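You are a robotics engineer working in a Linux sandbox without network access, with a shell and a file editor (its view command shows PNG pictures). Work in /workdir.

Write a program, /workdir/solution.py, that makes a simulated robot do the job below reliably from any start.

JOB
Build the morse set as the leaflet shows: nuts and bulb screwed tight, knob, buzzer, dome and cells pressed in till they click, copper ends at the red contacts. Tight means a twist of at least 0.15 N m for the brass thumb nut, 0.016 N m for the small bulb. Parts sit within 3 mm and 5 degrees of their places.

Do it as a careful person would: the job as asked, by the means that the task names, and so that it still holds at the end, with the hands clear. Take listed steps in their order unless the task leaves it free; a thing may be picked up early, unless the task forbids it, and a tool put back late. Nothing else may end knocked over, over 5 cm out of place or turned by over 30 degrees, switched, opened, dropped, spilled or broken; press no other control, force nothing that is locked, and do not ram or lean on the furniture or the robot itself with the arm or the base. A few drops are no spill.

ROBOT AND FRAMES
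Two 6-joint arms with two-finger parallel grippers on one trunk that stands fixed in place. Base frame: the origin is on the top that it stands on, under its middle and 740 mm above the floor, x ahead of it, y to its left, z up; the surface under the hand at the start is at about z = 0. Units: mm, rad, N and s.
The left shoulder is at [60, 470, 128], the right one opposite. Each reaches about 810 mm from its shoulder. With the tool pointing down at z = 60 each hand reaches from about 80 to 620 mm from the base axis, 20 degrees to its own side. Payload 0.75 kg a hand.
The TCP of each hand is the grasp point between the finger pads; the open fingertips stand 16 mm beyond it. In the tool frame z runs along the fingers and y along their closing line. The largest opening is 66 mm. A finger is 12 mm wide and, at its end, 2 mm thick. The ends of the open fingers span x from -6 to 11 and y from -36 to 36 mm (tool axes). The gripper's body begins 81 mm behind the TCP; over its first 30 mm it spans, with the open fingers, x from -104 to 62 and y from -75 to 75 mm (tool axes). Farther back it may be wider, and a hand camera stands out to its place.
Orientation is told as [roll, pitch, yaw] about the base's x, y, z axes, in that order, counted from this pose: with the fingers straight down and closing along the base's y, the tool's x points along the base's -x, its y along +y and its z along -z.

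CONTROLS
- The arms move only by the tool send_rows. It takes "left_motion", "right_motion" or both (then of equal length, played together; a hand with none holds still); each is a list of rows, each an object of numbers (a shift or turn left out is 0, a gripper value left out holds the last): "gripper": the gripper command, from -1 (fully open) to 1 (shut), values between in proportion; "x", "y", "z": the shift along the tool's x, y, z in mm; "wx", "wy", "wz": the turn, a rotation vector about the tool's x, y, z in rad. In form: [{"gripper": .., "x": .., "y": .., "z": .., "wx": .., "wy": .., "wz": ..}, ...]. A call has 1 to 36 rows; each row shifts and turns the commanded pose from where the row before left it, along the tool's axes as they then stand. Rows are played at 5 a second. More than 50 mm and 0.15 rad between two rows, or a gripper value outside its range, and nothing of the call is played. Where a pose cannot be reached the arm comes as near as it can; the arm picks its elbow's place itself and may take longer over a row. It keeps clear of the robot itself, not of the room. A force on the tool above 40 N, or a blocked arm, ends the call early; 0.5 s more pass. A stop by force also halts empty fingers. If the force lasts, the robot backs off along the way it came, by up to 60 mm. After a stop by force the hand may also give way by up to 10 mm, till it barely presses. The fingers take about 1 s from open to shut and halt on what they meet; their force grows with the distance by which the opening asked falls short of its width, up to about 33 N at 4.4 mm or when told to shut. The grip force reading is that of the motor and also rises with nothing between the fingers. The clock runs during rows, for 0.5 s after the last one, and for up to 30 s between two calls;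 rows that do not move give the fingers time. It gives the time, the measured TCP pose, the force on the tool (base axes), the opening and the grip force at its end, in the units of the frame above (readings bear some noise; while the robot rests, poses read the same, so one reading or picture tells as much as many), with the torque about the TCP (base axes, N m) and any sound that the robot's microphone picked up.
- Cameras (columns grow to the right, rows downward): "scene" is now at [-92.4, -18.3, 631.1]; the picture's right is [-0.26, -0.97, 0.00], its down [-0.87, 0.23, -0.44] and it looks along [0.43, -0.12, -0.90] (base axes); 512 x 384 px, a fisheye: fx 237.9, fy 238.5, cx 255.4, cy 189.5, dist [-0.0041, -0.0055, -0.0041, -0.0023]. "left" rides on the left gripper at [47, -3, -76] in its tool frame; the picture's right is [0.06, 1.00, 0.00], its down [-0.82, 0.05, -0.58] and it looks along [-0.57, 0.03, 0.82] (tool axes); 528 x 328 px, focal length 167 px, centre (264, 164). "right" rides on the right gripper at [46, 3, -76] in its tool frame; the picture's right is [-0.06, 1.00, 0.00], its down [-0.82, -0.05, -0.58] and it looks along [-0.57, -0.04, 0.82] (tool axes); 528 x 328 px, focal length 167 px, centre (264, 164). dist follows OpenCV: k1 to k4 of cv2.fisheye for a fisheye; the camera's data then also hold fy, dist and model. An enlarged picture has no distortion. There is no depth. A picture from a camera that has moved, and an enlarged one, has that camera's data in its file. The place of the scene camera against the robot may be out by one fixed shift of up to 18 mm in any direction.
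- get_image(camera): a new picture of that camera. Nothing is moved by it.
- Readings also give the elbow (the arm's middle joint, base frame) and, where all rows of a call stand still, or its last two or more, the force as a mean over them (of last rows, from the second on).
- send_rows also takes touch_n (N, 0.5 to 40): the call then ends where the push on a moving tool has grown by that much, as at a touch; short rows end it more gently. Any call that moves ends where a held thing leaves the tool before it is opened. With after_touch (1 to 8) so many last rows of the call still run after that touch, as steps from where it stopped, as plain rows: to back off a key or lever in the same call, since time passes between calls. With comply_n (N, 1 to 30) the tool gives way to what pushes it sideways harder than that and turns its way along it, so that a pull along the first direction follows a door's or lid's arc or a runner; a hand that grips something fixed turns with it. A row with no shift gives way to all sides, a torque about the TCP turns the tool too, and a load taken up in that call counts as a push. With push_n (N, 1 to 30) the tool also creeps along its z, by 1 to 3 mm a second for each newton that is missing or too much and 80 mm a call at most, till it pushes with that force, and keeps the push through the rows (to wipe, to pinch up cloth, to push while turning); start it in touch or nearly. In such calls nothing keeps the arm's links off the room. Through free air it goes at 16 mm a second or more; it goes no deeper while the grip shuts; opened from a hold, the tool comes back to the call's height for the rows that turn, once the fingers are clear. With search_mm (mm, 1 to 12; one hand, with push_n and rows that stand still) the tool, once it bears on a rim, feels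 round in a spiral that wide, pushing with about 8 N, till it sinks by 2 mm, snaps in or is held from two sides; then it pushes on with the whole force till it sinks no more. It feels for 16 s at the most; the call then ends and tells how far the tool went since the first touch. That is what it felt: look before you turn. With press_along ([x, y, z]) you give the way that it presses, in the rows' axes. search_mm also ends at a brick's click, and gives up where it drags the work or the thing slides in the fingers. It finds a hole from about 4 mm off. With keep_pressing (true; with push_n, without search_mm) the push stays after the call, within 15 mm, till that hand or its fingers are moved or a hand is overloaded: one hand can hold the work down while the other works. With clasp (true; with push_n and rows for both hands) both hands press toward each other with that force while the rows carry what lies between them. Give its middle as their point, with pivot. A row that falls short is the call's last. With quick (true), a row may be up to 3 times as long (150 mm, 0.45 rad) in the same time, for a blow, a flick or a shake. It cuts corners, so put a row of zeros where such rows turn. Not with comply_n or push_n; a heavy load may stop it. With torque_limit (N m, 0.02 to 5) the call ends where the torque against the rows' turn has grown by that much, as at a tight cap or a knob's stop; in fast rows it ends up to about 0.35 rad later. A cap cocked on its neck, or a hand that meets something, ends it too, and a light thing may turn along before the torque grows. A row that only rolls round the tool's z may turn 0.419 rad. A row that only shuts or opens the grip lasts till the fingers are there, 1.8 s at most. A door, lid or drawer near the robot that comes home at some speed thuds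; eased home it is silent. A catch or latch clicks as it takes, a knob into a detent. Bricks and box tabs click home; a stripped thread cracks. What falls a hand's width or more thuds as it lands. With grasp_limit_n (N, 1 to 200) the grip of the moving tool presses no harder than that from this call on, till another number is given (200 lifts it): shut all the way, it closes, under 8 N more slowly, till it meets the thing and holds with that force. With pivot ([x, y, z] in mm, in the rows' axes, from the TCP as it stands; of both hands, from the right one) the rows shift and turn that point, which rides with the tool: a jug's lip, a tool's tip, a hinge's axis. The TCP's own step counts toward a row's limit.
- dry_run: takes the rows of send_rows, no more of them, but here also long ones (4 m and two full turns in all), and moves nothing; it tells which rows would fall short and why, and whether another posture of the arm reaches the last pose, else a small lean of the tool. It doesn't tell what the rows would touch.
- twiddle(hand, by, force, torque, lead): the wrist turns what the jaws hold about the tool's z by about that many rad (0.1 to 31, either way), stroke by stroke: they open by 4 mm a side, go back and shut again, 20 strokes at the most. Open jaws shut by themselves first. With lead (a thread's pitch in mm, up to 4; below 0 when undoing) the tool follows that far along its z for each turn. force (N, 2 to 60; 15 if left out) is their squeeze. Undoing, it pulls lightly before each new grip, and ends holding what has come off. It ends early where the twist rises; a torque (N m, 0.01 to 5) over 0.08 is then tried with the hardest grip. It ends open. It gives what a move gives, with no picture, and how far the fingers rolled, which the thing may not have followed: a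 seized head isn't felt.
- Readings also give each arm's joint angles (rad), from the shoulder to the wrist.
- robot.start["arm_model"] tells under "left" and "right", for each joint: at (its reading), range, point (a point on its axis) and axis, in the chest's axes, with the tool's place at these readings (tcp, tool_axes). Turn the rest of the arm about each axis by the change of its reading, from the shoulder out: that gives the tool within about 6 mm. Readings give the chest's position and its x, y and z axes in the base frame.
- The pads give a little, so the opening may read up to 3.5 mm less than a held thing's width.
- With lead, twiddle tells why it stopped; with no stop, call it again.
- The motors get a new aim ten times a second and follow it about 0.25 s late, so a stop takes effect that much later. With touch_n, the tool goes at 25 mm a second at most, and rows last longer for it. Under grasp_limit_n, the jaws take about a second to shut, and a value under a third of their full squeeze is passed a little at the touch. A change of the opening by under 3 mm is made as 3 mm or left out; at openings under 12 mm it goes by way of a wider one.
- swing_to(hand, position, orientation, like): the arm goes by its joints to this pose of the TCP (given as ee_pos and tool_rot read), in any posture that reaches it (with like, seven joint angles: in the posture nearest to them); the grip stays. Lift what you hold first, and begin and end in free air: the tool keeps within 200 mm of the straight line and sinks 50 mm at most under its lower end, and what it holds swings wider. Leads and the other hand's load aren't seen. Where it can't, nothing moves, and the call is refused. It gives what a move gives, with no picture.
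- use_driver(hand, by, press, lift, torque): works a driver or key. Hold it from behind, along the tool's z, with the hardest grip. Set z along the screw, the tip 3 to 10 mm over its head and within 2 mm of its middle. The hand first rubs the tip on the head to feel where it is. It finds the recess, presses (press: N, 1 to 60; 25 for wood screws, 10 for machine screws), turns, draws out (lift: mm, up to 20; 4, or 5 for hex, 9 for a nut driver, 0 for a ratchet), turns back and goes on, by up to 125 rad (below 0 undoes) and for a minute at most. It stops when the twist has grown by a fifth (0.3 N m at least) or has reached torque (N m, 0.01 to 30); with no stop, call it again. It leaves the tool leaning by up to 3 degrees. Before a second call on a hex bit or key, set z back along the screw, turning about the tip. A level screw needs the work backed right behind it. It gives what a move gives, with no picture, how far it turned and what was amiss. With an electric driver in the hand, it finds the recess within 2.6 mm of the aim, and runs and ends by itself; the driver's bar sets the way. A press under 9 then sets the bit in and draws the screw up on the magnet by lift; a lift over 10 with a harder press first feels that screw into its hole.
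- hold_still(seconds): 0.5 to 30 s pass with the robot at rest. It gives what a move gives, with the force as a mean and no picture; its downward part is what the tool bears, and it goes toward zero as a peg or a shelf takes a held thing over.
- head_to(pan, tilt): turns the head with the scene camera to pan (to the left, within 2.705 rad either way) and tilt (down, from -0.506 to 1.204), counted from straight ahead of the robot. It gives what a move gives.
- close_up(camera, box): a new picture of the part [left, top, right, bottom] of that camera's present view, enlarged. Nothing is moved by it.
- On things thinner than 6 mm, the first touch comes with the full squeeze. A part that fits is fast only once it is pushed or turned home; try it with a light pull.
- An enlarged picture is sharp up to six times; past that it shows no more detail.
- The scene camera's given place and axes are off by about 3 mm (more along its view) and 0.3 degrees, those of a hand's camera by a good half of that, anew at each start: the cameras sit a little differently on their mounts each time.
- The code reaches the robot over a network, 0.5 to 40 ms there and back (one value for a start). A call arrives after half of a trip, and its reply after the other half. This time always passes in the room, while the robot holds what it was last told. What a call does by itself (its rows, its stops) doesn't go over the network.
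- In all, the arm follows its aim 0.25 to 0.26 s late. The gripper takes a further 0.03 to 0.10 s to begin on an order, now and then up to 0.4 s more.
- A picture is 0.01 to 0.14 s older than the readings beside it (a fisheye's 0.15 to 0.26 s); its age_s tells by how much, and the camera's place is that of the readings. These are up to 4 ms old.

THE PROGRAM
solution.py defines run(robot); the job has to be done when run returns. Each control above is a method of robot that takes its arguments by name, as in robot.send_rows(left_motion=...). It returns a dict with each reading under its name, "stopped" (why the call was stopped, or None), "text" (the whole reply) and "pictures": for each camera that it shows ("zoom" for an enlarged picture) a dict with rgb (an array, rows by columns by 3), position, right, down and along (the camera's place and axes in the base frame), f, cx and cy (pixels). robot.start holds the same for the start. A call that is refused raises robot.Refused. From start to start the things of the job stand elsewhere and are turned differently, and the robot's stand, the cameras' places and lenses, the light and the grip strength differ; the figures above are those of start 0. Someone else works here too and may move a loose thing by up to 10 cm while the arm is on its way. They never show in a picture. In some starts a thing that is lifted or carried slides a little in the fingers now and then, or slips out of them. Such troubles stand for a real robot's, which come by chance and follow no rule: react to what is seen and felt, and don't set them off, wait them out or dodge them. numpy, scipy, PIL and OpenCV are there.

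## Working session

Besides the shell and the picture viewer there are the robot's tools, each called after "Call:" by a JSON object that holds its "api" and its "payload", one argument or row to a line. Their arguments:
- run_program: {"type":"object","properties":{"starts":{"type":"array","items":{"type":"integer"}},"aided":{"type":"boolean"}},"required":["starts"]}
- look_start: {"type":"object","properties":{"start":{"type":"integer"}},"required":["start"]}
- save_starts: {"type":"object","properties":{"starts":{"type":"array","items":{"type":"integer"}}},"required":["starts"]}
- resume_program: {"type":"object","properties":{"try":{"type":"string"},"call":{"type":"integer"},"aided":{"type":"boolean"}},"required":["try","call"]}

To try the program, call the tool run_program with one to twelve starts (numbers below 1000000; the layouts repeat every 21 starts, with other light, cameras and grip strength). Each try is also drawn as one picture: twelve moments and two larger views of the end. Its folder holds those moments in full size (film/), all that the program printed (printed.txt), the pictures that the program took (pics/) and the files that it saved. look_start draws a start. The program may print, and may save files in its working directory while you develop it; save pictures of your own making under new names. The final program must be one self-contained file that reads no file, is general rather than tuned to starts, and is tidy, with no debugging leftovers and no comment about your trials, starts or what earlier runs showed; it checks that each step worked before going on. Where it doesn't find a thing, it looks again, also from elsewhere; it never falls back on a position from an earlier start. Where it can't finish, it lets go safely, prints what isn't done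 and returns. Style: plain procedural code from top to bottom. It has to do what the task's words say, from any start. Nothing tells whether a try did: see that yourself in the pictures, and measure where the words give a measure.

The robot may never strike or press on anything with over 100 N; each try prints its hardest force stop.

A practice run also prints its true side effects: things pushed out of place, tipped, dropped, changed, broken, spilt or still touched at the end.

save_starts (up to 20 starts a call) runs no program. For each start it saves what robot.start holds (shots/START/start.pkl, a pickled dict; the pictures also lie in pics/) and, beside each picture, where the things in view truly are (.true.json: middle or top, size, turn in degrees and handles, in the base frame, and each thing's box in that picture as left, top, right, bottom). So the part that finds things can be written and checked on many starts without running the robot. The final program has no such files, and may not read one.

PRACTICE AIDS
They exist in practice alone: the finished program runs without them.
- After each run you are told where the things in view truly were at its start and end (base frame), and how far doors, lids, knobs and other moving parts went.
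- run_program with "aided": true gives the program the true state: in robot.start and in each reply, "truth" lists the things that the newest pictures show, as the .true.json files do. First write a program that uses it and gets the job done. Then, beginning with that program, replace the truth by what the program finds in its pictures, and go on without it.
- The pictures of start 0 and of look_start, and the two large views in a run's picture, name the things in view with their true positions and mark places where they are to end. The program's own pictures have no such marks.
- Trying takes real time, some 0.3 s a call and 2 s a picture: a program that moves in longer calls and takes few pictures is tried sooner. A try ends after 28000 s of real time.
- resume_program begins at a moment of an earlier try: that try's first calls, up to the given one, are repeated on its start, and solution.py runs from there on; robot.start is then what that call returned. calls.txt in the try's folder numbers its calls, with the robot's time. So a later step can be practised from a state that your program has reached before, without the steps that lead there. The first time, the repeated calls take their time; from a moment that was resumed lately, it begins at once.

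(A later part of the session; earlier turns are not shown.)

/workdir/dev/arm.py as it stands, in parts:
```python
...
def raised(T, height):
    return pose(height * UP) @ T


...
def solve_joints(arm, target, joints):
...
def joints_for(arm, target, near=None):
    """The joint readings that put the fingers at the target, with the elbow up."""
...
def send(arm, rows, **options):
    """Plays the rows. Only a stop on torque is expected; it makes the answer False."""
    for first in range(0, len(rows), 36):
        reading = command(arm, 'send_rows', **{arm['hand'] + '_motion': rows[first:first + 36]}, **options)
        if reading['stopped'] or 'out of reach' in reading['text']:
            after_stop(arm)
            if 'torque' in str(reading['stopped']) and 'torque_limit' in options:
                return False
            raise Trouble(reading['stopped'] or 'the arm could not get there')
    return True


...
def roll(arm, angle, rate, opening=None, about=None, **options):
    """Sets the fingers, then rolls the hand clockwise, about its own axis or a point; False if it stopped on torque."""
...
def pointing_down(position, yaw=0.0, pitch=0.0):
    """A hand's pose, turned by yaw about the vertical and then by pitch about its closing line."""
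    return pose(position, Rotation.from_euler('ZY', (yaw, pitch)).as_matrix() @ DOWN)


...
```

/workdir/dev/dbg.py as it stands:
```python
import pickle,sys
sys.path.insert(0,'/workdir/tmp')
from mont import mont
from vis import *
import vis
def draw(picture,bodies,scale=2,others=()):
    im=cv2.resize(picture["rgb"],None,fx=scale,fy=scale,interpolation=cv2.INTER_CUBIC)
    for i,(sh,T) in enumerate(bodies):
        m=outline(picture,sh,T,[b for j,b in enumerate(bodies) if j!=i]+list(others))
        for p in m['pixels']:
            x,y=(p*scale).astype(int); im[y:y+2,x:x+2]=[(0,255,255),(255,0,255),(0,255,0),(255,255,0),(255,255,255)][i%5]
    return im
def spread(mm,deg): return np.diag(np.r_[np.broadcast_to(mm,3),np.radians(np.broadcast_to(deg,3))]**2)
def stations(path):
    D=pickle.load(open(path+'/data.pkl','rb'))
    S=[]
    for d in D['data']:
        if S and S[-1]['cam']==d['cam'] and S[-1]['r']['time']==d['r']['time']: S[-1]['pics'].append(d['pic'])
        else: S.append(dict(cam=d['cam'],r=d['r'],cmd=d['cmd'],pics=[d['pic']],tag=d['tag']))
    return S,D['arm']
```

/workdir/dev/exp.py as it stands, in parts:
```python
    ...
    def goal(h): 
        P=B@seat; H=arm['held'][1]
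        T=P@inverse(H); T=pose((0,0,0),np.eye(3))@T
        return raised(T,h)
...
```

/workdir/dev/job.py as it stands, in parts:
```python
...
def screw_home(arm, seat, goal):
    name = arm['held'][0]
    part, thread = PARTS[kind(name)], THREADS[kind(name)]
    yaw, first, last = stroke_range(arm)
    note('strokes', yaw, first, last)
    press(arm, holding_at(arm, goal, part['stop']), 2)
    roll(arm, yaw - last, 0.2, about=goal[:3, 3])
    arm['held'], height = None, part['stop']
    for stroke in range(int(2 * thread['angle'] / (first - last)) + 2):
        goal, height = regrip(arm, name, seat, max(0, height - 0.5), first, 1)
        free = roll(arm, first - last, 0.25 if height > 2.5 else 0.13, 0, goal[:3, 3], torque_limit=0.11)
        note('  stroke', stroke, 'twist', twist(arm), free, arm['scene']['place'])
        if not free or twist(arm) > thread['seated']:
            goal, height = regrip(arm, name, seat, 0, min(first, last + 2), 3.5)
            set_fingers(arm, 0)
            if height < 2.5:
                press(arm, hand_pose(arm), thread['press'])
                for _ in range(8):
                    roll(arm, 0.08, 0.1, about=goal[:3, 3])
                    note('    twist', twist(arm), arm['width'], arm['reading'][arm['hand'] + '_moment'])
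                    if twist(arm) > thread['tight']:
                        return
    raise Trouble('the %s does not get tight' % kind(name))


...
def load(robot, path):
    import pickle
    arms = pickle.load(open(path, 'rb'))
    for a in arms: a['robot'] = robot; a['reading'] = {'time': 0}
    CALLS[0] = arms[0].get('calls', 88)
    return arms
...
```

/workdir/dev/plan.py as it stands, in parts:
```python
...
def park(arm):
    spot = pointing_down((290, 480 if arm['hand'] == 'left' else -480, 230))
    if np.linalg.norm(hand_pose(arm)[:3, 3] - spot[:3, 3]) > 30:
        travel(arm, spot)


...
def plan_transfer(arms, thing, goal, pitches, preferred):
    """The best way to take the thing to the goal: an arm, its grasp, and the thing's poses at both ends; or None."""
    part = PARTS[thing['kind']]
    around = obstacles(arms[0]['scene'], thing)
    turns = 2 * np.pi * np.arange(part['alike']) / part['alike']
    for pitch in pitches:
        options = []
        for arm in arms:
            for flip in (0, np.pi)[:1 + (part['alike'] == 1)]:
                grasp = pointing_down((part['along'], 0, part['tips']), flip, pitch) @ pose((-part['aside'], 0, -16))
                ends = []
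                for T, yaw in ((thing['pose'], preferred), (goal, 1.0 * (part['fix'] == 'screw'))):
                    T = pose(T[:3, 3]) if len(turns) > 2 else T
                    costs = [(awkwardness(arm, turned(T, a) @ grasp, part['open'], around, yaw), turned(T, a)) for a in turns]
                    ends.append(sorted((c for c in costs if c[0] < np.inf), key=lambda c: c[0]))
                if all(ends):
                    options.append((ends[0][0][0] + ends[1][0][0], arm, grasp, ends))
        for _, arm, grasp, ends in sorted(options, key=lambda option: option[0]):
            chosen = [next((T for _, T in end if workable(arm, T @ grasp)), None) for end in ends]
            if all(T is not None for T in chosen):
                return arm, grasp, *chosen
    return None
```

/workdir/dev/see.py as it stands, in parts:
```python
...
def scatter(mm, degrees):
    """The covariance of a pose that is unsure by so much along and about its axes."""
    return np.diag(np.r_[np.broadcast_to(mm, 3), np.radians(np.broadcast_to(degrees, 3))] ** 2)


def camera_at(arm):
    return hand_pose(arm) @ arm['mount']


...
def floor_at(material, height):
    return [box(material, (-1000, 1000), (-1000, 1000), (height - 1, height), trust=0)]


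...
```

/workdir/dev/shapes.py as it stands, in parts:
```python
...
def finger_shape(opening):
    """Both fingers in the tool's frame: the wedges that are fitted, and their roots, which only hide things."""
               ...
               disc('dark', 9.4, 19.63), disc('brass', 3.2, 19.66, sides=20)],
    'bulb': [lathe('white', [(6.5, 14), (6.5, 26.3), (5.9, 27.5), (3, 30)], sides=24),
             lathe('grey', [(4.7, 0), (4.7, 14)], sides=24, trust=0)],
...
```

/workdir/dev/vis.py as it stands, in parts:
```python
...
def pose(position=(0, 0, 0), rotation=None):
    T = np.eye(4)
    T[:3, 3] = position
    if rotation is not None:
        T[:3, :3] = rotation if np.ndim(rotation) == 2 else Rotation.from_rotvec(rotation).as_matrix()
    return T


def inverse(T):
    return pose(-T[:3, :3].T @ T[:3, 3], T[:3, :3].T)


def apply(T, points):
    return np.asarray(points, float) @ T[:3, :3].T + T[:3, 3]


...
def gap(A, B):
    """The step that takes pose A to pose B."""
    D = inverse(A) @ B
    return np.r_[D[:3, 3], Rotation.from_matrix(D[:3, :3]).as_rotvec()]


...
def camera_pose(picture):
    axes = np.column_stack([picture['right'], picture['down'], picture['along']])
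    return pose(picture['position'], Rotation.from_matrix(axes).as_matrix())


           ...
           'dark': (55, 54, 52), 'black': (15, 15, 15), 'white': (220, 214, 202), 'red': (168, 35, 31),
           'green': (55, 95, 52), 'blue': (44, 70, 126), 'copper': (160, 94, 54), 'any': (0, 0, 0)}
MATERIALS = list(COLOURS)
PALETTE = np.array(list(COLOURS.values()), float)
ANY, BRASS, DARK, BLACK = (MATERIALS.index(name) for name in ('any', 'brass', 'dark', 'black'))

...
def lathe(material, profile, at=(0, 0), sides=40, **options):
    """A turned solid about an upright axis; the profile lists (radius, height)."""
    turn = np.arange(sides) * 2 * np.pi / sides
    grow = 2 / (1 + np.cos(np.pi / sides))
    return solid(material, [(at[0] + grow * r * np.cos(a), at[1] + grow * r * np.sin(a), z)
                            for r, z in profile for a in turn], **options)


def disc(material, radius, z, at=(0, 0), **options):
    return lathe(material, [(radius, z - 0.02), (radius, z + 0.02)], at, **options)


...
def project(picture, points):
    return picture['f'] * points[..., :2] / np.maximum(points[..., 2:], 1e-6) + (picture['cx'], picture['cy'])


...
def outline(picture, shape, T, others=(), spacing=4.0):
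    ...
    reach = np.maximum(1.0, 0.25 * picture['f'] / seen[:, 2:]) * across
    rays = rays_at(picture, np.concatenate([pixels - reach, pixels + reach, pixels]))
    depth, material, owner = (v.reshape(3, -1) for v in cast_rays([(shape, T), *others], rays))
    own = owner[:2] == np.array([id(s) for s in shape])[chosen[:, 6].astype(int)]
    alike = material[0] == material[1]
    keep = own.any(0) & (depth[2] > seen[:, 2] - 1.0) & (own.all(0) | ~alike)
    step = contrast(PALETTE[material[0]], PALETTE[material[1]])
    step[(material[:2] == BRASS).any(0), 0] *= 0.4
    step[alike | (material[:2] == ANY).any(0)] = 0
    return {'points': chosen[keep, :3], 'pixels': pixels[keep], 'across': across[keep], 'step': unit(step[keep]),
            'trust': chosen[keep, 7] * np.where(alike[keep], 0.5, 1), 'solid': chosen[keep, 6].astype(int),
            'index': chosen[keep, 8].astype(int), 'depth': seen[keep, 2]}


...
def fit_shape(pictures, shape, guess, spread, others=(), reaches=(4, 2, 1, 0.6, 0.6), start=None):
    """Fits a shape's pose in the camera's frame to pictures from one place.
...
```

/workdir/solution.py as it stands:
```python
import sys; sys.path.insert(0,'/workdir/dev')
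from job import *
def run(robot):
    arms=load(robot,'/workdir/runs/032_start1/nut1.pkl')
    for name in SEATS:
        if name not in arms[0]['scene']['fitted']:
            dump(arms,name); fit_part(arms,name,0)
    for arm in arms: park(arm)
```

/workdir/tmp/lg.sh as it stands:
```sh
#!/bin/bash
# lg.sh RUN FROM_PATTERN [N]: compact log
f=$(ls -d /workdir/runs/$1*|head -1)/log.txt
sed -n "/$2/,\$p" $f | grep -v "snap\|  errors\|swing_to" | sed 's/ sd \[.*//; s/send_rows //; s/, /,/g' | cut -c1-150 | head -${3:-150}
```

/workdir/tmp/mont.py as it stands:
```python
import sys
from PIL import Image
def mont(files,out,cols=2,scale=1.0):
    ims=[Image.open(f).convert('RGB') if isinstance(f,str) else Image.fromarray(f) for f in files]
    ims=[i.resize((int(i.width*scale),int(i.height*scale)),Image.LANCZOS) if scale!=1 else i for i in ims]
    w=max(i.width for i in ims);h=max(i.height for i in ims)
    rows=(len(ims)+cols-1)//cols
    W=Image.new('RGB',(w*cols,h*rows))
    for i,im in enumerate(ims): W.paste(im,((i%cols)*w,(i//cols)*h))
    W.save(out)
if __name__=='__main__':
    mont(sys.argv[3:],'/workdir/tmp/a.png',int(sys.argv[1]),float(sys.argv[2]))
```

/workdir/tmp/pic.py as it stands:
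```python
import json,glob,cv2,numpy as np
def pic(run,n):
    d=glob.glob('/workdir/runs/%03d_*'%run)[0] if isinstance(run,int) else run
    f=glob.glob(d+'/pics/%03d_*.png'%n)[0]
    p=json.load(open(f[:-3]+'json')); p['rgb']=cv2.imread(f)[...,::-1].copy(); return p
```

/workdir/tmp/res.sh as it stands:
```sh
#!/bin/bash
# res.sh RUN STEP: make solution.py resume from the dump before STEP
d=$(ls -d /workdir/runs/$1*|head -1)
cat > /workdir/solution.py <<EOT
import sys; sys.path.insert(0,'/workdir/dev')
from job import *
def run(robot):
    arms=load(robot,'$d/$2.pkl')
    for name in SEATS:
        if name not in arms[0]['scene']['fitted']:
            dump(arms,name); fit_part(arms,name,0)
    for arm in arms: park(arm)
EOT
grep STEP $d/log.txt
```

View /workdir/tmp/a.png

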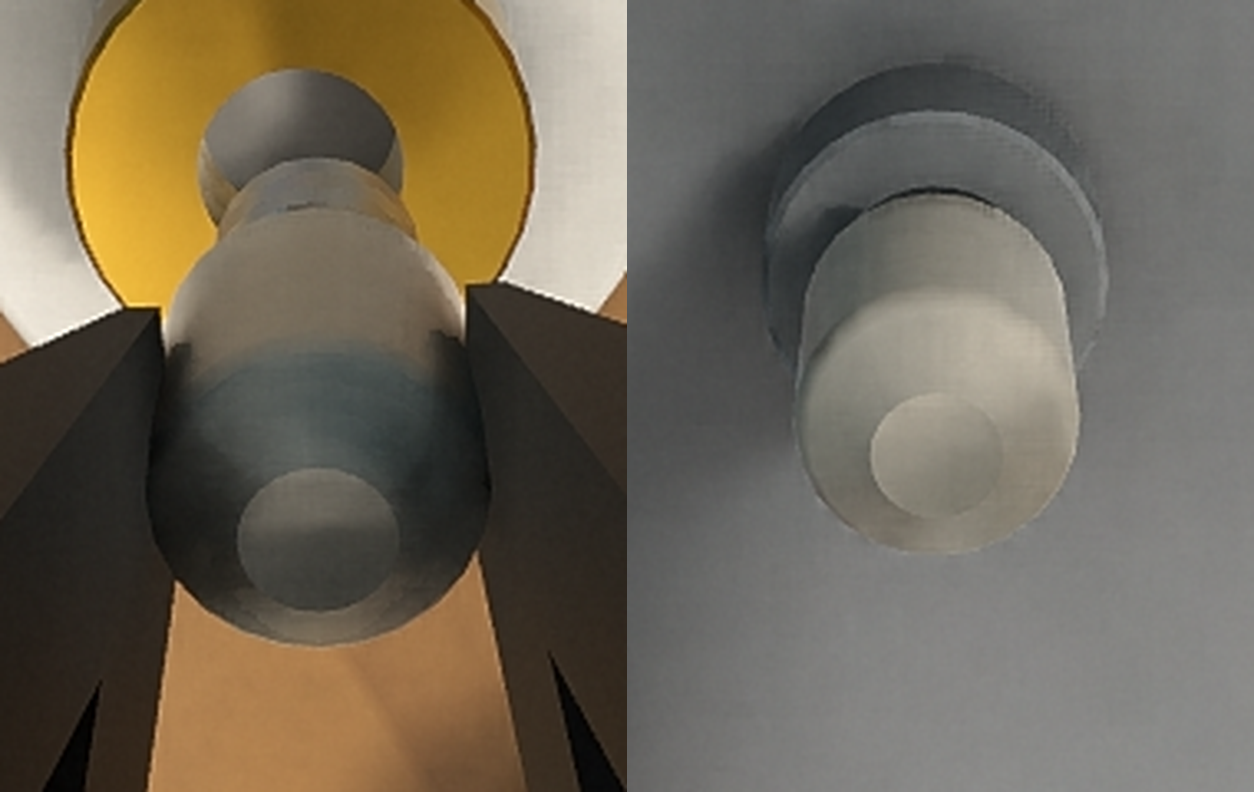

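```bash
cd /workdir; python - <<'E'
import re
s=open('dev/vis.py').read()
s=s.replace("'green': (55, 95, 52), 'blue': (44, 70, 126), 'copper': (160, 94, 54), 'any': (0, 0, 0)}","'green': (55, 95, 52), 'blue': (44, 70, 126), 'copper': (160, 94, 54), 'glass': (210, 204, 186),\n           'any': (0, 0, 0)}")
s=s.replace("ANY, BRASS, DARK, BLACK = (MATERIALS.index(name) for name in ('any', 'brass', 'dark', 'black'))","ANY, BRASS, DARK, BLACK, GLASS = (MATERIALS.index(name) for name in ('any', 'brass', 'dark', 'black', 'glass'))")
s=s.replace("step[alike | (material[:2] == ANY).any(0)] = 0","step[alike | np.isin(material[:2], (ANY, GLASS)).any(0)] = 0")
open('dev/vis.py','w').write(s)
E
cat > tmp/b1.py <<'E'
import sys,pickle; sys.path[:0]=['dev','tmp']
from pic import *
from mont import mont
import job
from job import *
import dbg
from scipy.optimize import minimize
arms=pickle.load(open('runs/034_start1/bulb.pkl','rb')); arm=arms[1]
th=[t for t in arm['scene']['loose'] if t['kind']=='bulb'][0]
def shape(p):
    r,z0,z1,r2,z2,rt,rb,zb=p
    return [lathe('glass',[(r,z0),(r,z1),(r2,z2),(rt,30)],sides=24), disc('any',rt,30,sides=24), lathe('glass',[(rb,zb),(rb,z0)],sides=24)]
V=[]
for n in (759,761):
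    p=pic(34,n); arm['joints']=solve_joints(arm,camera_pose(p)@inverse(arm['read mount']),joints_for(arm,raised(pointing_down(th['pose'][:3,3]),70)))
    V.append((p,inverse(camera_at(arm))@pose((96.75,-300.6+0,4)),[(floor_at('grey',0),inverse(camera_at(arm)))]))
held=inverse(pointing_down((0,0,18))@pose((-1.5+2.3,0,-16)))
V.append((pic(34,774),inverse(arm['mount'])@held,[(finger_shape(13.2),inverse(arm['mount']))]))
p0=np.array([6.5,14,26.3,5.9,27.5,3,4.7,0])
def fits(p):
    out=[]
    for P,T,o in V:
        T2,sh,_=fit_shape([P],shape(p),T,scatter((3,3,0.7),0.5),o,(3,2,1,.6,.6))
        out.append((T2,sh))
    return out
F=fits(p0); print([ (gap(v[1],f[0]).round(2),f[1]) for v,f in zip(V,F)])
ims=[]
for (P,T,o),(T2,sh) in zip(V,F):
    im=dbg.draw(P,[(shape(p0),T2)],4,o); c=(project(P,apply(T2,(0,0,18)))*4).astype(int)
    ims.append(im[max(0,c[1]-400):c[1]+400,c[0]-250:c[0]+250])
mont(ims,'tmp/a.png',3,0.9)
E
python tmp/b1.py
```

```text
[(array([-1.23,  0.39,  0.24,  0.  ,  0.  ,  0.  ]), np.float64(0.7142857142857143)), (array([-1.65,  0.01,  0.52, -0.  ,  0.  ,  0.  ]), np.float64(0.5471698113207547)), (array([-5.01, -0.05, -0.27, -0.  , -0.  , -0.  ]), np.float64(0.8205128205128205))]
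```

View /workdir/tmp/a.png

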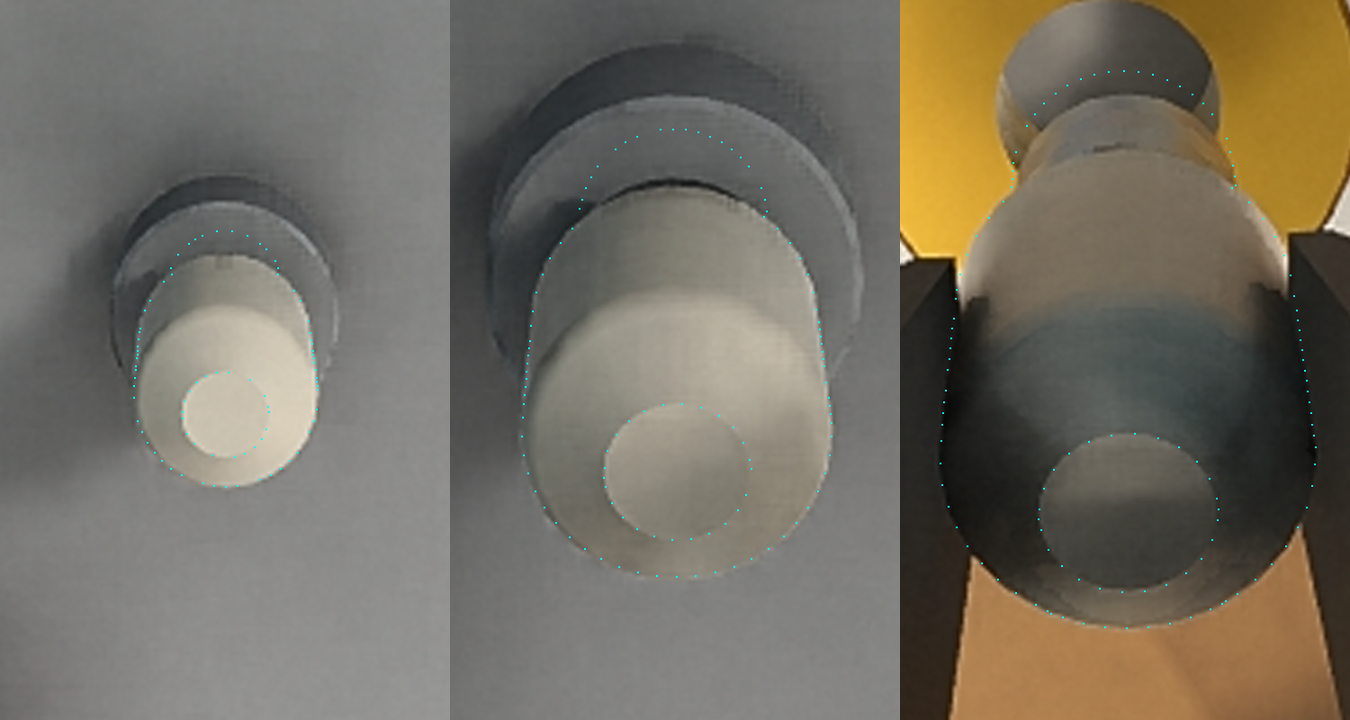

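```bash
cd /workdir; python - <<'E'
s=open('dev/shapes.py').read()
a=s.index("    'bulb': [lathe('white'"); b=s.index("    'dome':")
s=s[:a]+"""    'bulb': [lathe('glass', [(6.45, 14), (6.45, 26.3), (5.9, 27.5), (3, 30)], sides=24), disc('any', 3, 30, sides=24),
             lathe('glass', [(2, 0), (4.7, 2.2), (4.7, 14)], sides=24, trust=0.4)],
"""+s[b:]
open('dev/shapes.py','w').write(s)
s=open('dev/plan.py').read()
s=s.replace("""            chosen = [next(""","""            park(*(other for other in arms if other is not arm))
            chosen = [next(""")
open('dev/plan.py','w').write(s)
s=open('dev/job.py').read()
s=s.replace("""    arm['held'], height = None, part['stop']
""","""    arm['held'], height, home = None, part['stop'], goal[:3, 3]
""")
s=s.replace("""        free = roll(arm, first - last, 0.25 if height > 2.5 else 0.13, 0, goal[:3, 3], torque_limit=0.11)
""","""        pivot = goal[:3, 3] + np.clip((home - goal[:3, 3]) / 6, -0.6, 0.6)  # works against the light board's creeping
        free = roll(arm, first - last, 0.25 if height > 2.5 else 0.13, 0, pivot, torque_limit=0.11)
""")
open('dev/job.py','w').write(s)
E
tmp/res.sh 034 bulb
```

```text
STEP nut 1 call 88 time 0 0
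STEP nut 2 call 213 time 342.1 0
STEP knob call 340 time 553.5 0
STEP buzzer call 369 time 592.1 0
STEP bulb call 704 time 612.4 733.1
```

Call:
{"api": "resume_program", "payload": {
  "try": "034_start1",
  "call": 704
}}

```text
start 1: the program crashed; ended at 1149 s after 284 calls; force stops 0; side effects: morse bulb is still touched; picture: runs/035_start1/film.png
truly, at the start (base frame, mm): morse board middle [183.0, -18.0, 20.0], turned -90.0 degrees; spacer block middle [233.0, 190.0, 10.0], turned 0.0 degrees; brass strip middle [165.0, 265.0, 21.0], turned 0.0 degrees; brass thumb nut middle [153.0, 189.0, 11.0], turned 90.0 degrees; brass thumb nut middle [107.0, 189.0, 11.0], turned 90.0 degrees; round cell middle [218.0, -271.0, 17.0], turned -92.0 degrees; round cell middle [215.0, -341.0, 17.0], turned 88.0 degrees; key knob middle [62.0, 189.0, 15.0], turned 90.0 degrees; buzzer middle [143.0, -263.0, 14.0], turned 88.0 degrees; lamp dome middle [140.0, -343.0, 23.0], turned 88.0 degrees; orange t-shirt middle [289.0, 547.0, 31.0], its own corners (two of the hem, then the upper outer ends) [[321.0, 558.0, 9.0], [295.0, 565.0, 1.0], [231.0, 633.0, 1.0], [316.0, 447.0, 2.0]], the middle of its top edge [245.0, 530.0, 2.0], 21% lying open; buzzer parts tray middle [167.0, -304.0, 7.0], turned -92.0 degrees; magnifying glass middle [630.0, 560.0, 9.0], turned -65.0 degrees; tape measure middle [650.0, -530.0, 33.0], turned -70.0 degrees; key parts tray middle [165.0, 225.0, 10.0], turned -90.0 degrees; morse set leaflet middle [415.0, -15.0, 133.0], turned -89.0 degrees
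truly, at the end (base frame, mm): morse board middle [168.0, 3.0, 20.0], turned -98.0 degrees; spacer block middle [123.0, 77.0, 24.0], turned -98.0 degrees; brass strip middle [115.0, 16.0, 35.0], turned -98.0 degrees; brass thumb nut middle [127.0, 105.0, 39.0], turned 164.0 degrees; brass thumb nut middle [119.0, 51.0, 39.0], turned 163.0 degrees; round cell middle [218.0, -270.0, 17.0], turned -92.0 degrees; round cell middle [215.0, -340.0, 17.0], turned 88.0 degrees; key knob middle [102.0, -73.0, 42.0], turned 76.0 degrees; buzzer middle [204.0, -30.0, 28.0], turned 86.0 degrees; small bulb middle [195.0, -93.0, 37.0], turned 145.0 degrees; lamp dome middle [140.0, -342.0, 23.0], turned 88.0 degrees; orange t-shirt middle [289.0, 547.0, 31.0], its own corners (two of the hem, then the upper outer ends) [[321.0, 558.0, 9.0], [295.0, 565.0, 1.0], [231.0, 633.0, 1.0], [316.0, 447.0, 2.0]], the middle of its top edge [245.0, 530.0, 2.0], 21% lying open; buzzer parts tray middle [167.0, -303.0, 7.0], turned -92.0 degrees; morse set leaflet middle [415.0, -15.0, 133.0], turned -89.0 degrees; key parts tray middle [165.0, 225.0, 10.0], turned -90.0 degrees; magnifying glass middle [630.0, 560.0, 9.0], turned -65.0 degrees
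Traceback (most recent call last):
  File "solution.py", line 7, in run
    dump(arms,name); fit_part(arms,name,0)
                     ~~~~~~~~^^^^^^^^^^^^^
  File "/workdir/dev/job.py", line 285, in fit_part
    screw_home(arm, seat, goal)
    ~~~~~~~~~~^^^^^^^^^^^^^^^^^
  File "/workdir/dev/job.py", line 261, in screw_home
    raise Trouble('the %s does not get tight' % kind(name))
arm.Trouble: the bulb does not get tight
```

```bash
cd /workdir; tmp/lg.sh 035 'STEP bulb' 150 | grep -v "^board" | cut -c1-130
```

```text
STEP bulb call 704 time 0 0
PLAN bulb right direct [0.0,60.0]
   #709 r 26  t 740.3 [97.17,-297.5,96.12] w 65.5 F [-0.9,0.0,1.9]
bulb 0.731 [-0.89,-1.51,2.5,-0.03,0.01,0.17]
   #711 r 13  t 743.5 [96.64,-300.43,60.63] w 30.5 F [-1.0,-1.7,-1.9]
bulb 0.605 [0.29,0.17,0.15,-0.01,0.05,0.52]
   #713 r 17  t 747.5 [96.69,-297.82,40.26] w 30.5 F [2.8,7.5,-0.8]
  error [-0.08,2.52,2.26]
   #714 r 6  t 749.3 [96.08,-299.33,39.17] w 30.5 F [-1.0,-0.2,-2.5]
  error [-0.69,1.01,1.17]
   #715 r 5  t 750.8 [97.78,-300.17,38.98] w 30.5 F [0.9,4.6,-2.8]
  error [1.01,0.17,0.98]
   #716 r 6  t 752.5 [97.99,-299.85,38.59] w 30.5 F [0.4,3.6,-4.8]
  error [1.22,0.49,0.59]
   #717 r 2  t 753.4 [98.89,-299.93,38.39] w 30.5 F [-1.5,1.0,-1.5]
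   #718 r 3 {'grasp_limit_n': 13} t 755.5 [99.31,-299.68,38.52] w 12.3 F [-1.6,1.3,-0.2]
   #719 r 24  t 760.9 [98.69,-300.77,104.03] w 12.3 F [0.1,-2.8,-1.8]
   #722 r 27  t 767.5 [204.42,-90.31,74.07] w 12.3 F [0.6,-0.4,-2.1]
bulb 0.823 [-0.6,-0.11,-0.04,-0.12,-0.08,0.01]
bulb 0.852 [-0.76,-0.16,0.69,-0.24,-0.73,0.0]
  held [4.16,-0.11,34.44] [0.39,-0.2,0.15]
  off seat [0.08,-0.4,18.2,-0.35,0.27,0.23]
   #725 r 7  t 769.6 [203.76,-90.33,70.15] w 12.3 F [-2.4,-3.8,-0.2]
bulb 0.816 [-0.03,-0.05,0.06,-0.14,-0.04,0.01]
  held [4.19,-0.16,34.38] [0.53,-0.24,0.15]
  off seat [-0.66,0.37,14.08,-0.01,0.11,0.44]
   #728 r 10  t 772.4 [204.58,-89.1,62.33] w 12.2 F [-2.1,-5.4,1.8]
  error [0.55,0.36,0.85]
bulb 0.89 [-0.17,0.01,0.09,0.1,0.07,0.0]
bulb 0.905 [-0.82,-0.06,0.73,-0.02,0.72,-0.0]
  held [4.36,-0.15,34.29] [0.43,-0.17,0.14]
  off seat [-0.14,0.13,6.52,0.25,0.35,0.27]
strokes 1.055 2.4 -1.6
   #733 r 5  t 774.2 [204.66,-88.86,62.04] w 12.2 F [-0.7,-4.0,6.8]
   #734 r 14 {'pivot': [4.4,0.3,0.0]} t 777.5 [202.3,-95.66,59.77] w 12.2 F [3.4,6.3,8.7]
   #735 r 2  t 778.5 [202.3,-95.66,59.77] w 12.2 F [-0.7,-3.9,1.0]
   #736 r 12  t 781.6 [202.91,-95.25,59.86] w 23.2 F [0.1,1.2,1.0]
bulb 0.917 [-0.14,-0.54,1.01,0.21,0.11,-0.1]
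  fitted [-0.14,-0.54,6.01,0.21,0.11,-0.1]
  error [0.61,-3.44,4.81]
   #739 r 7  t 783.7 [201.57,-91.86,54.06] w 23.2 F [-1.7,-4.1,-1.9]
  error [0.3,-0.37,-1.02]
   #740 r 18 {'torque_limit': 0.11,'pivot': [0.5,-0.1,0.0]} t 789.0 [201.03,-92.6,53.37] w 11.9 F [-1.0,-3.6,0.6]
  stroke 0 twist 51.474 True [168.26,2.33,-1.64]
   #741 r 2  t 789.9 [200.93,-92.6,53.37] w 12.1 F [-0.2,-2.2,0.1]
   #742 r 6  t 791.8 [200.79,-92.39,53.48] w 23.1 F [-3.0,-7.5,-1.2]
bulb 0.936 [-0.39,0.34,5.07,-0.01,0.08,-0.21]
  fitted [-0.39,0.34,5.07,-0.01,0.08,-0.21]
  error [-2.84,-0.51,-1.57]
   #745 r 6  t 793.7 [204.23,-91.0,54.56] w 23.1 F [0.4,1.7,0.3]
  error [0.49,0.73,-0.69]
   #746 r 3  t 795.6 [204.52,-91.3,54.55] w 12.1 F [0.3,-0.5,0.7]
   #747 r 2  t 796.5 [204.52,-91.3,54.55] w 12.1 F [-0.8,-3.4,0.4]
   #748 r 6  t 798.4 [204.03,-90.62,54.65] w 23.1 F [-1.2,-4.1,-0.3]
bulb 0.959 [-0.15,-0.74,0.72,0.18,0.13,-0.22]
  fitted [-0.15,-0.74,5.29,0.18,0.13,-0.22]
  error [3.03,1.57,-0.22]
   #751 r 6  t 800.3 [200.52,-92.2,53.58] w 23.1 F [1.0,1.1,-2.6]
  error [0.7,0.11,-1.73]
   #752 r 5  t 801.8 [200.31,-92.99,53.58] w 23.1 F [-0.5,-1.6,-1.8]
  error [0.49,-0.68,-1.73]
   #753 r 5  t 803.4 [200.2,-93.2,53.67] w 23.1 F [1.0,3.7,-1.1]
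   #754 r 18 {'torque_limit': 0.11,'pivot': [0.1,-0.8,0.0]} t 808.1 [200.27,-92.98,53.56] w 12.1 F [-0.6,-5.8,-1.0]
  stroke 1 twist 51.467 True [167.35,1.69,-1.64]
   #755 r 2  t 809.0 [200.37,-92.98,53.56] w 12.1 F [-1.2,-2.6,0.2]
   #756 r 6  t 810.9 [199.69,-93.17,53.58] w 23.1 F [-1.5,-4.9,-0.3]
bulb 0.928 [-0.38,0.37,4.03,-0.03,0.04,-0.04]
  fitted [-0.38,0.37,4.03,-0.03,0.04,-0.04]
  error [-3.25,-0.69,-1.34]
   #759 r 6  t 812.8 [202.4,-92.23,53.87] w 23.1 F [0.2,0.7,-0.8]
  error [-0.66,-0.14,-1.28]
   #760 r 3  t 814.5 [202.6,-92.43,53.97] w 12.1 F [-0.4,-0.9,-0.1]
   #761 r 2  t 815.4 [202.6,-92.43,53.97] w 12.1 F [-0.3,-3.7,-0.1]
   #762 r 6  t 817.3 [201.56,-91.78,54.07] w 23.1 F [-0.9,-2.0,1.2]
bulb 0.943 [-0.12,-0.74,0.57,0.21,0.14,-0.03]
  fitted [-0.12,-0.74,4.1,0.21,0.14,-0.03]
  error [1.54,0.73,-0.86]
   #765 r 5  t 819.0 [199.74,-91.58,54.16] w 23.1 F [0.9,1.6,-2.6]
  error [1.09,0.9,-1.26]
   #766 r 5  t 820.5 [198.45,-91.26,54.28] w 23.1 F [0.8,0.3,-1.7]
  error [-0.2,1.21,-1.13]
   #767 r 5  t 822.0 [200.06,-91.88,53.46] w 23.1 F [1.5,5.7,-1.4]
   #768 r 18 {'torque_limit': 0.11,'pivot': [0.5,1.1,0.0]} t 826.7 [198.83,-95.11,52.08] w 12.2 F [4.4,9.7,-0.6]
  stroke 2 twist 51.41 True [165.3,1.15,-1.63]
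   #769 r 2  t 827.6 [198.83,-95.11,52.08] w 12.2 F [-0.2,-0.7,0.5]
   #770 r 6  t 829.5 [199.42,-95.58,52.49] w 23.2 F [-1.5,-5.4,-1.0]
bulb 0.915 [-0.44,0.35,2.91,0.03,0.11,-0.0]
  fitted [-0.44,0.35,2.91,0.03,0.11,-0.0]
  error [-1.87,-2.68,-2.52]
   #773 r 6  t 831.4 [202.32,-92.3,55.15] w 23.2 F [-0.9,-2.9,-1.0]
  error [1.03,0.49,-0.09]
   #774 r 5  t 832.9 [201.84,-91.1,55.36] w 23.2 F [0.0,2.1,-0.8]
  error [0.55,1.69,0.12]
   #775 r 5  t 834.5 [202.14,-92.3,54.47] w 23.2 F [0.8,-1.2,-0.5]
   #776 r 3  t 836.4 [202.54,-92.5,54.47] w 12.1 F [-2.7,-5.9,0.0]
   #777 r 2  t 837.2 [202.54,-92.39,54.47] w 12.1 F [-2.4,-4.2,0.4]
   #778 r 6  t 839.6 [202.82,-92.2,54.67] w 23.1 F [0.0,0.1,0.0]
bulb 0.95 [-0.13,-0.65,0.38,0.08,0.14,0.03]
  fitted [-0.13,-0.65,2.79,0.08,0.14,0.03]
  error [3.86,1.33,-0.44]
   #781 r 6  t 841.5 [198.46,-92.44,54.25] w 23.1 F [2.3,6.2,-1.2]
  error [0.64,0.95,-1.07]
   #782 r 5  t 843.1 [198.06,-92.61,54.28] w 23.1 F [0.2,0.5,-1.7]
  error [0.25,0.78,-1.04]
   #783 r 18 {'torque_limit': 0.11,'pivot': [1.6,0.1,0.0]} t 848.6 [198.27,-94.89,53.28] w 12.1 F [2.6,6.8,0.5]
  stroke 3 twist 51.414 True [166.28,0.95,-1.65]
   #784 r 2  t 849.5 [198.16,-94.9,53.27] w 12.1 F [0.4,-1.1,-0.5]
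   #785 r 6  t 851.5 [197.82,-95.37,53.38] w 23.1 F [0.4,0.6,0.7]
bulb 0.914 [-0.5,0.4,1.94,-0.01,0.04,-0.03]
  fitted [-0.5,0.4,1.94,-0.01,0.04,-0.03]
  error [-2.93,-2.33,-1.82]
   #788 r 6  t 853.5 [200.68,-92.58,55.07] w 23.1 F [1.1,1.6,-0.3]
  error [-0.17,0.14,-0.24]
   #789 r 3  t 855.2 [200.97,-92.88,55.16] w 12.1 F [-0.8,-4.4,0.3]
   #790 r 5  t 856.7 [200.97,-92.88,55.16] w 12.1 F [-1.8,-4.0,6.9]
   #791 r 1 {'pivot': [3.5,0.3,0.0]} t 857.4 [201.05,-93.07,55.06] w 12.1 F [-1.1,-4.1,6.1]
    twist -0.1 12.1 [0.31,0.0,0.01]
   #792 r 1 {'pivot': [3.5,0.3,0.0]} t 858.1 [200.94,-93.37,55.05] w 12.1 F [0.4,-3.6,6.9]
    twist -0.102 12.1 [0.26,-0.04,0.02]
   #793 r 1 {'pivot': [3.3,0.3,0.0]} t 858.8 [201.03,-93.57,54.65] w 12.2 F [1.3,3.9,12.1]
    twist -0.12 12.2 [-0.32,0.08,0.09]
   #794 r 1 {'pivot': [3.4,0.2,0.0]} t 859.5 [201.02,-93.86,54.55] w 12.0 F [-1.1,-3.1,6.8]
    twist -0.179 12.0 [0.28,0.02,0.09]
   #795 r 1 {'pivot': [3.3,0.3,0.0]} t 860.2 [201.51,-93.85,54.05] w 12.2 F [1.9,3.3,9.3]
    twist -0.188 12.2 [-0.29,0.1,0.11]
   #796 r 1 {'pivot': [3.8,0.0,0.0]} t 860.9 [201.8,-94.14,53.95] w 12.2 F [0.2,0.3,8.8]
    twist -0.154 12.2 [-0.03,0.01,0.08]
   #797 r 1 {'pivot': [4.1,-0.0,0.0]} t 861.6 [201.69,-94.53,53.85] w 12.2 F [2.0,4.8,7.7]
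    twist -0.142 12.2 [-0.27,0.04,0.1]
   #798 r 1 {'pivot': [4.0,0.1,0.0]} t 862.3 [201.68,-94.83,53.65] w 12.0 F [1.7,1.5,7.9]
    twist -0.141 12.0 [-0.16,0.09,0.09]
   #799 r 2  t 863.2 [201.69,-94.81,53.66] w 12.0 F [-3.1,-8.2,-0.8]
   #800 r 8  t 865.5 [202.09,-94.11,53.75] w 23.0 F [1.9,3.8,-0.5]
bulb 0.95 [-0.17,-0.75,0.24,0.01,0.16,-0.11]
  fitted [-0.17,-0.75,1.68,0.01,0.16,-0.11]
  error [4.12,-0.31,-1.29]
   #803 r 6  t 867.5 [195.96,-94.24,53.39] w 23.0 F [2.1,4.6,-0.5]
  error [-1.01,-0.51,-1.83]
```

```bash
cd /workdir; grep "stroke\|fitted\|torque_limit\|twist" runs/035_start1/log.txt | sed -n '20,200p' | sed 's/, /,/g; s/send_rows //' | cut -c1-150 | awk '/twist/ && !/stroke/ {printf "%s(%s) ", $2, $4; next} {print}' | head -70
```

```text
-0.12([-0.32,0.08,0.09]) -0.179([0.28,0.02,0.09]) -0.188([-0.29,0.1,0.11]) -0.154([-0.03,0.01,0.08]) -0.142([-0.27,0.04,0.1]) -0.141([-0.16,0.09,0.09])   fitted [-0.17,-0.75,1.68,0.01,0.16,-0.11]
   #806 r 32 {'torque_limit': 0.11,'pivot': [1.2,-1.2,0.0]} t 883.7 [198.45,-93.82,54.58] w 12.2 F [1.9,6.2,1.5]
  stroke 4 twist 51.374 True [165.79,0.76,-1.66]
  fitted [-0.49,0.37,1.81,0.01,-0.01,-0.07]
-0.11([0.25,0.01,0.03]) -0.155([0.28,0.02,0.01]) -0.197([-0.13,0.02,0.12]) -0.229([-0.06,-0.01,0.13]) -0.159([-0.21,0.06,0.1]) -0.133([-0.16,0.05,0.06]) -0.171([-0.24,0.09,0.1]) -0.153([-0.1,0.01,0.07])   fitted [-0.17,-0.73,1.58,0.01,0.18,-0.07]
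   #831 r 32 {'torque_limit': 0.11,'pivot': [2.0,1.2,0.0]} t 922.6 [196.22,-94.54,53.6] w 12.1 F [0.2,1.1,0.0]
  stroke 5 twist 51.331 True [166.29,2.9,-1.66]
  fitted [-0.52,0.41,1.9,-0.07,0.01,-0.06]
-0.155([0.21,-0.03,0.02]) -0.12([0.27,-0.07,0.07]) -0.188([-0.25,0.07,0.09]) -0.181([-0.15,0.06,0.09]) -0.192([-0.12,0.03,0.11]) -0.167([-0.11,0.05,0.1]) -0.18([-0.12,0.05,0.08]) -0.164([-0.07,0.04,0.07])   fitted [-0.17,-0.73,1.7,0.04,0.16,-0.1]
   #855 r 32 {'torque_limit': 0.11,'pivot': [0.6,-1.7,0.0]} t 959.3 [195.94,-93.61,54.58] w 12.2 F [-1.3,0.4,-0.5]
  stroke 6 twist 51.316 True [164.9,0.85,-1.67]
  fitted [-0.48,0.39,1.84,-0.08,0.03,-0.02]
-0.164([0.21,0.04,0.03]) -0.115([0.27,0.05,0.03]) -0.147([-0.29,0.11,0.09]) -0.133([-0.28,0.1,0.11]) -0.141([-0.23,0.1,0.12]) -0.148([-0.28,0.08,0.1]) -0.141([-0.06,-0.07,0.12]) -0.108([-0.17,0.02,0.1])   fitted [-0.15,-0.73,1.65,0.05,0.19,-0.11]
   #879 r 32 {'torque_limit': 0.11,'pivot': [1.6,-0.5,0.0]} t 994.9 [195.48,-93.63,53.98] w 12.2 F [1.4,6.6,0.4]
  stroke 7 twist 51.335 True [163.94,2.46,-1.66]
  fitted [-0.51,0.39,1.94,-0.06,-0.01,-0.07]
-0.185([-0.34,0.05,0.07]) -0.198([-0.3,0.03,0.08]) -0.162([-0.32,0.08,0.09]) -0.231([-0.31,0.08,0.09]) -0.189([-0.25,0.1,0.09]) -0.204([-0.27,0.09,0.07]) -0.19([-0.17,0.04,0.08]) -0.174([-0.26,0.07,0.07])   fitted [-0.15,-0.69,1.62,0.04,0.03,-0.13]
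   #902 r 32 {'torque_limit': 0.11,'pivot': [0.9,-1.3,0.0]} t 1029.8 [195.32,-93.56,54.5] w 12.2 F [-2.1,-4.0,-0.4]
  stroke 8 twist 51.319 True [164.33,2.14,-1.67]
  fitted [-0.47,0.38,1.81,-0.06,0.1,-0.07]
-0.17([0.31,-0.08,0.08]) -0.153([-0.29,0.02,0.04]) -0.219([-0.2,0.0,0.13]) -0.195([-0.32,0.08,0.11]) -0.239([-0.29,0.1,0.1]) -0.148([-0.21,0.09,0.07]) -0.162([-0.25,0.11,0.06]) -0.155([-0.22,0.06,0.12])   fitted [-0.18,-0.74,1.68,0.1,0.09,-0.12]
   #923 r 32 {'torque_limit': 0.11,'pivot': [1.9,-0.5,0.0]} t 1060.2 [194.97,-93.64,53.8] w 12.2 F [0.9,2.6,-2.3]
  stroke 9 twist 51.308 True [163.87,3.38,-1.67]
  fitted [-0.47,0.37,1.75,-0.01,0.22,-0.05]
-0.203([0.25,-0.1,0.1]) -0.21([-0.26,0.01,0.11]) -0.191([-0.31,0.05,0.13]) -0.226([0.05,-0.03,0.16]) -0.19([-0.27,0.03,0.15]) -0.204([-0.27,0.03,0.09]) -0.199([-0.12,0.05,0.1]) -0.17([-0.29,0.03,0.06])   fitted [-0.2,-0.75,1.65,0.02,0.08,-0.17]
   #948 r 32 {'torque_limit': 0.11,'pivot': [1.2,-0.8,0.0]} t 1097.8 [194.95,-91.96,53.61] w 12.2 F [-0.1,1.0,0.0]
  stroke 10 twist 51.336 True [163.66,3.91,-1.67]
  fitted [-0.54,0.42,2.09,-0.01,0.03,-0.07]
-0.121([0.24,-0.06,0.08]) -0.132([0.31,-0.06,0.09]) -0.174([0.25,-0.12,0.12]) -0.219([-0.32,0.02,0.13]) -0.19([0.15,-0.05,0.05]) -0.223([-0.21,0.03,0.08]) -0.225([-0.18,0.0,0.13]) -0.18([-0.04,-0.08,0.08])   fitted [-0.14,-0.71,1.72,0.04,0.16,-0.11]
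   #973 r 32 {'torque_limit': 0.11,'pivot': [1.3,-1.2,0.0]} t 1135.1 [193.16,-92.18,53.91] w 12.2 F [0.5,3.5,0.6]
  stroke 11 twist 51.259 True [163.63,3.88,-1.68]
  fitted [-0.48,0.35,1.78,0.02,0.13,-0.04]
-0.155([0.26,0.05,0.0]) -0.144([0.25,0.01,-0.01]) -0.169([0.25,-0.05,0.13]) -0.23([-0.26,0.0,0.09]) -0.221([-0.19,0.01,0.11]) -0.241([-0.21,-0.02,0.13]) -0.2([-0.26,0.02,0.06]) -0.205([-0.31,0.01,0.07]) 
```

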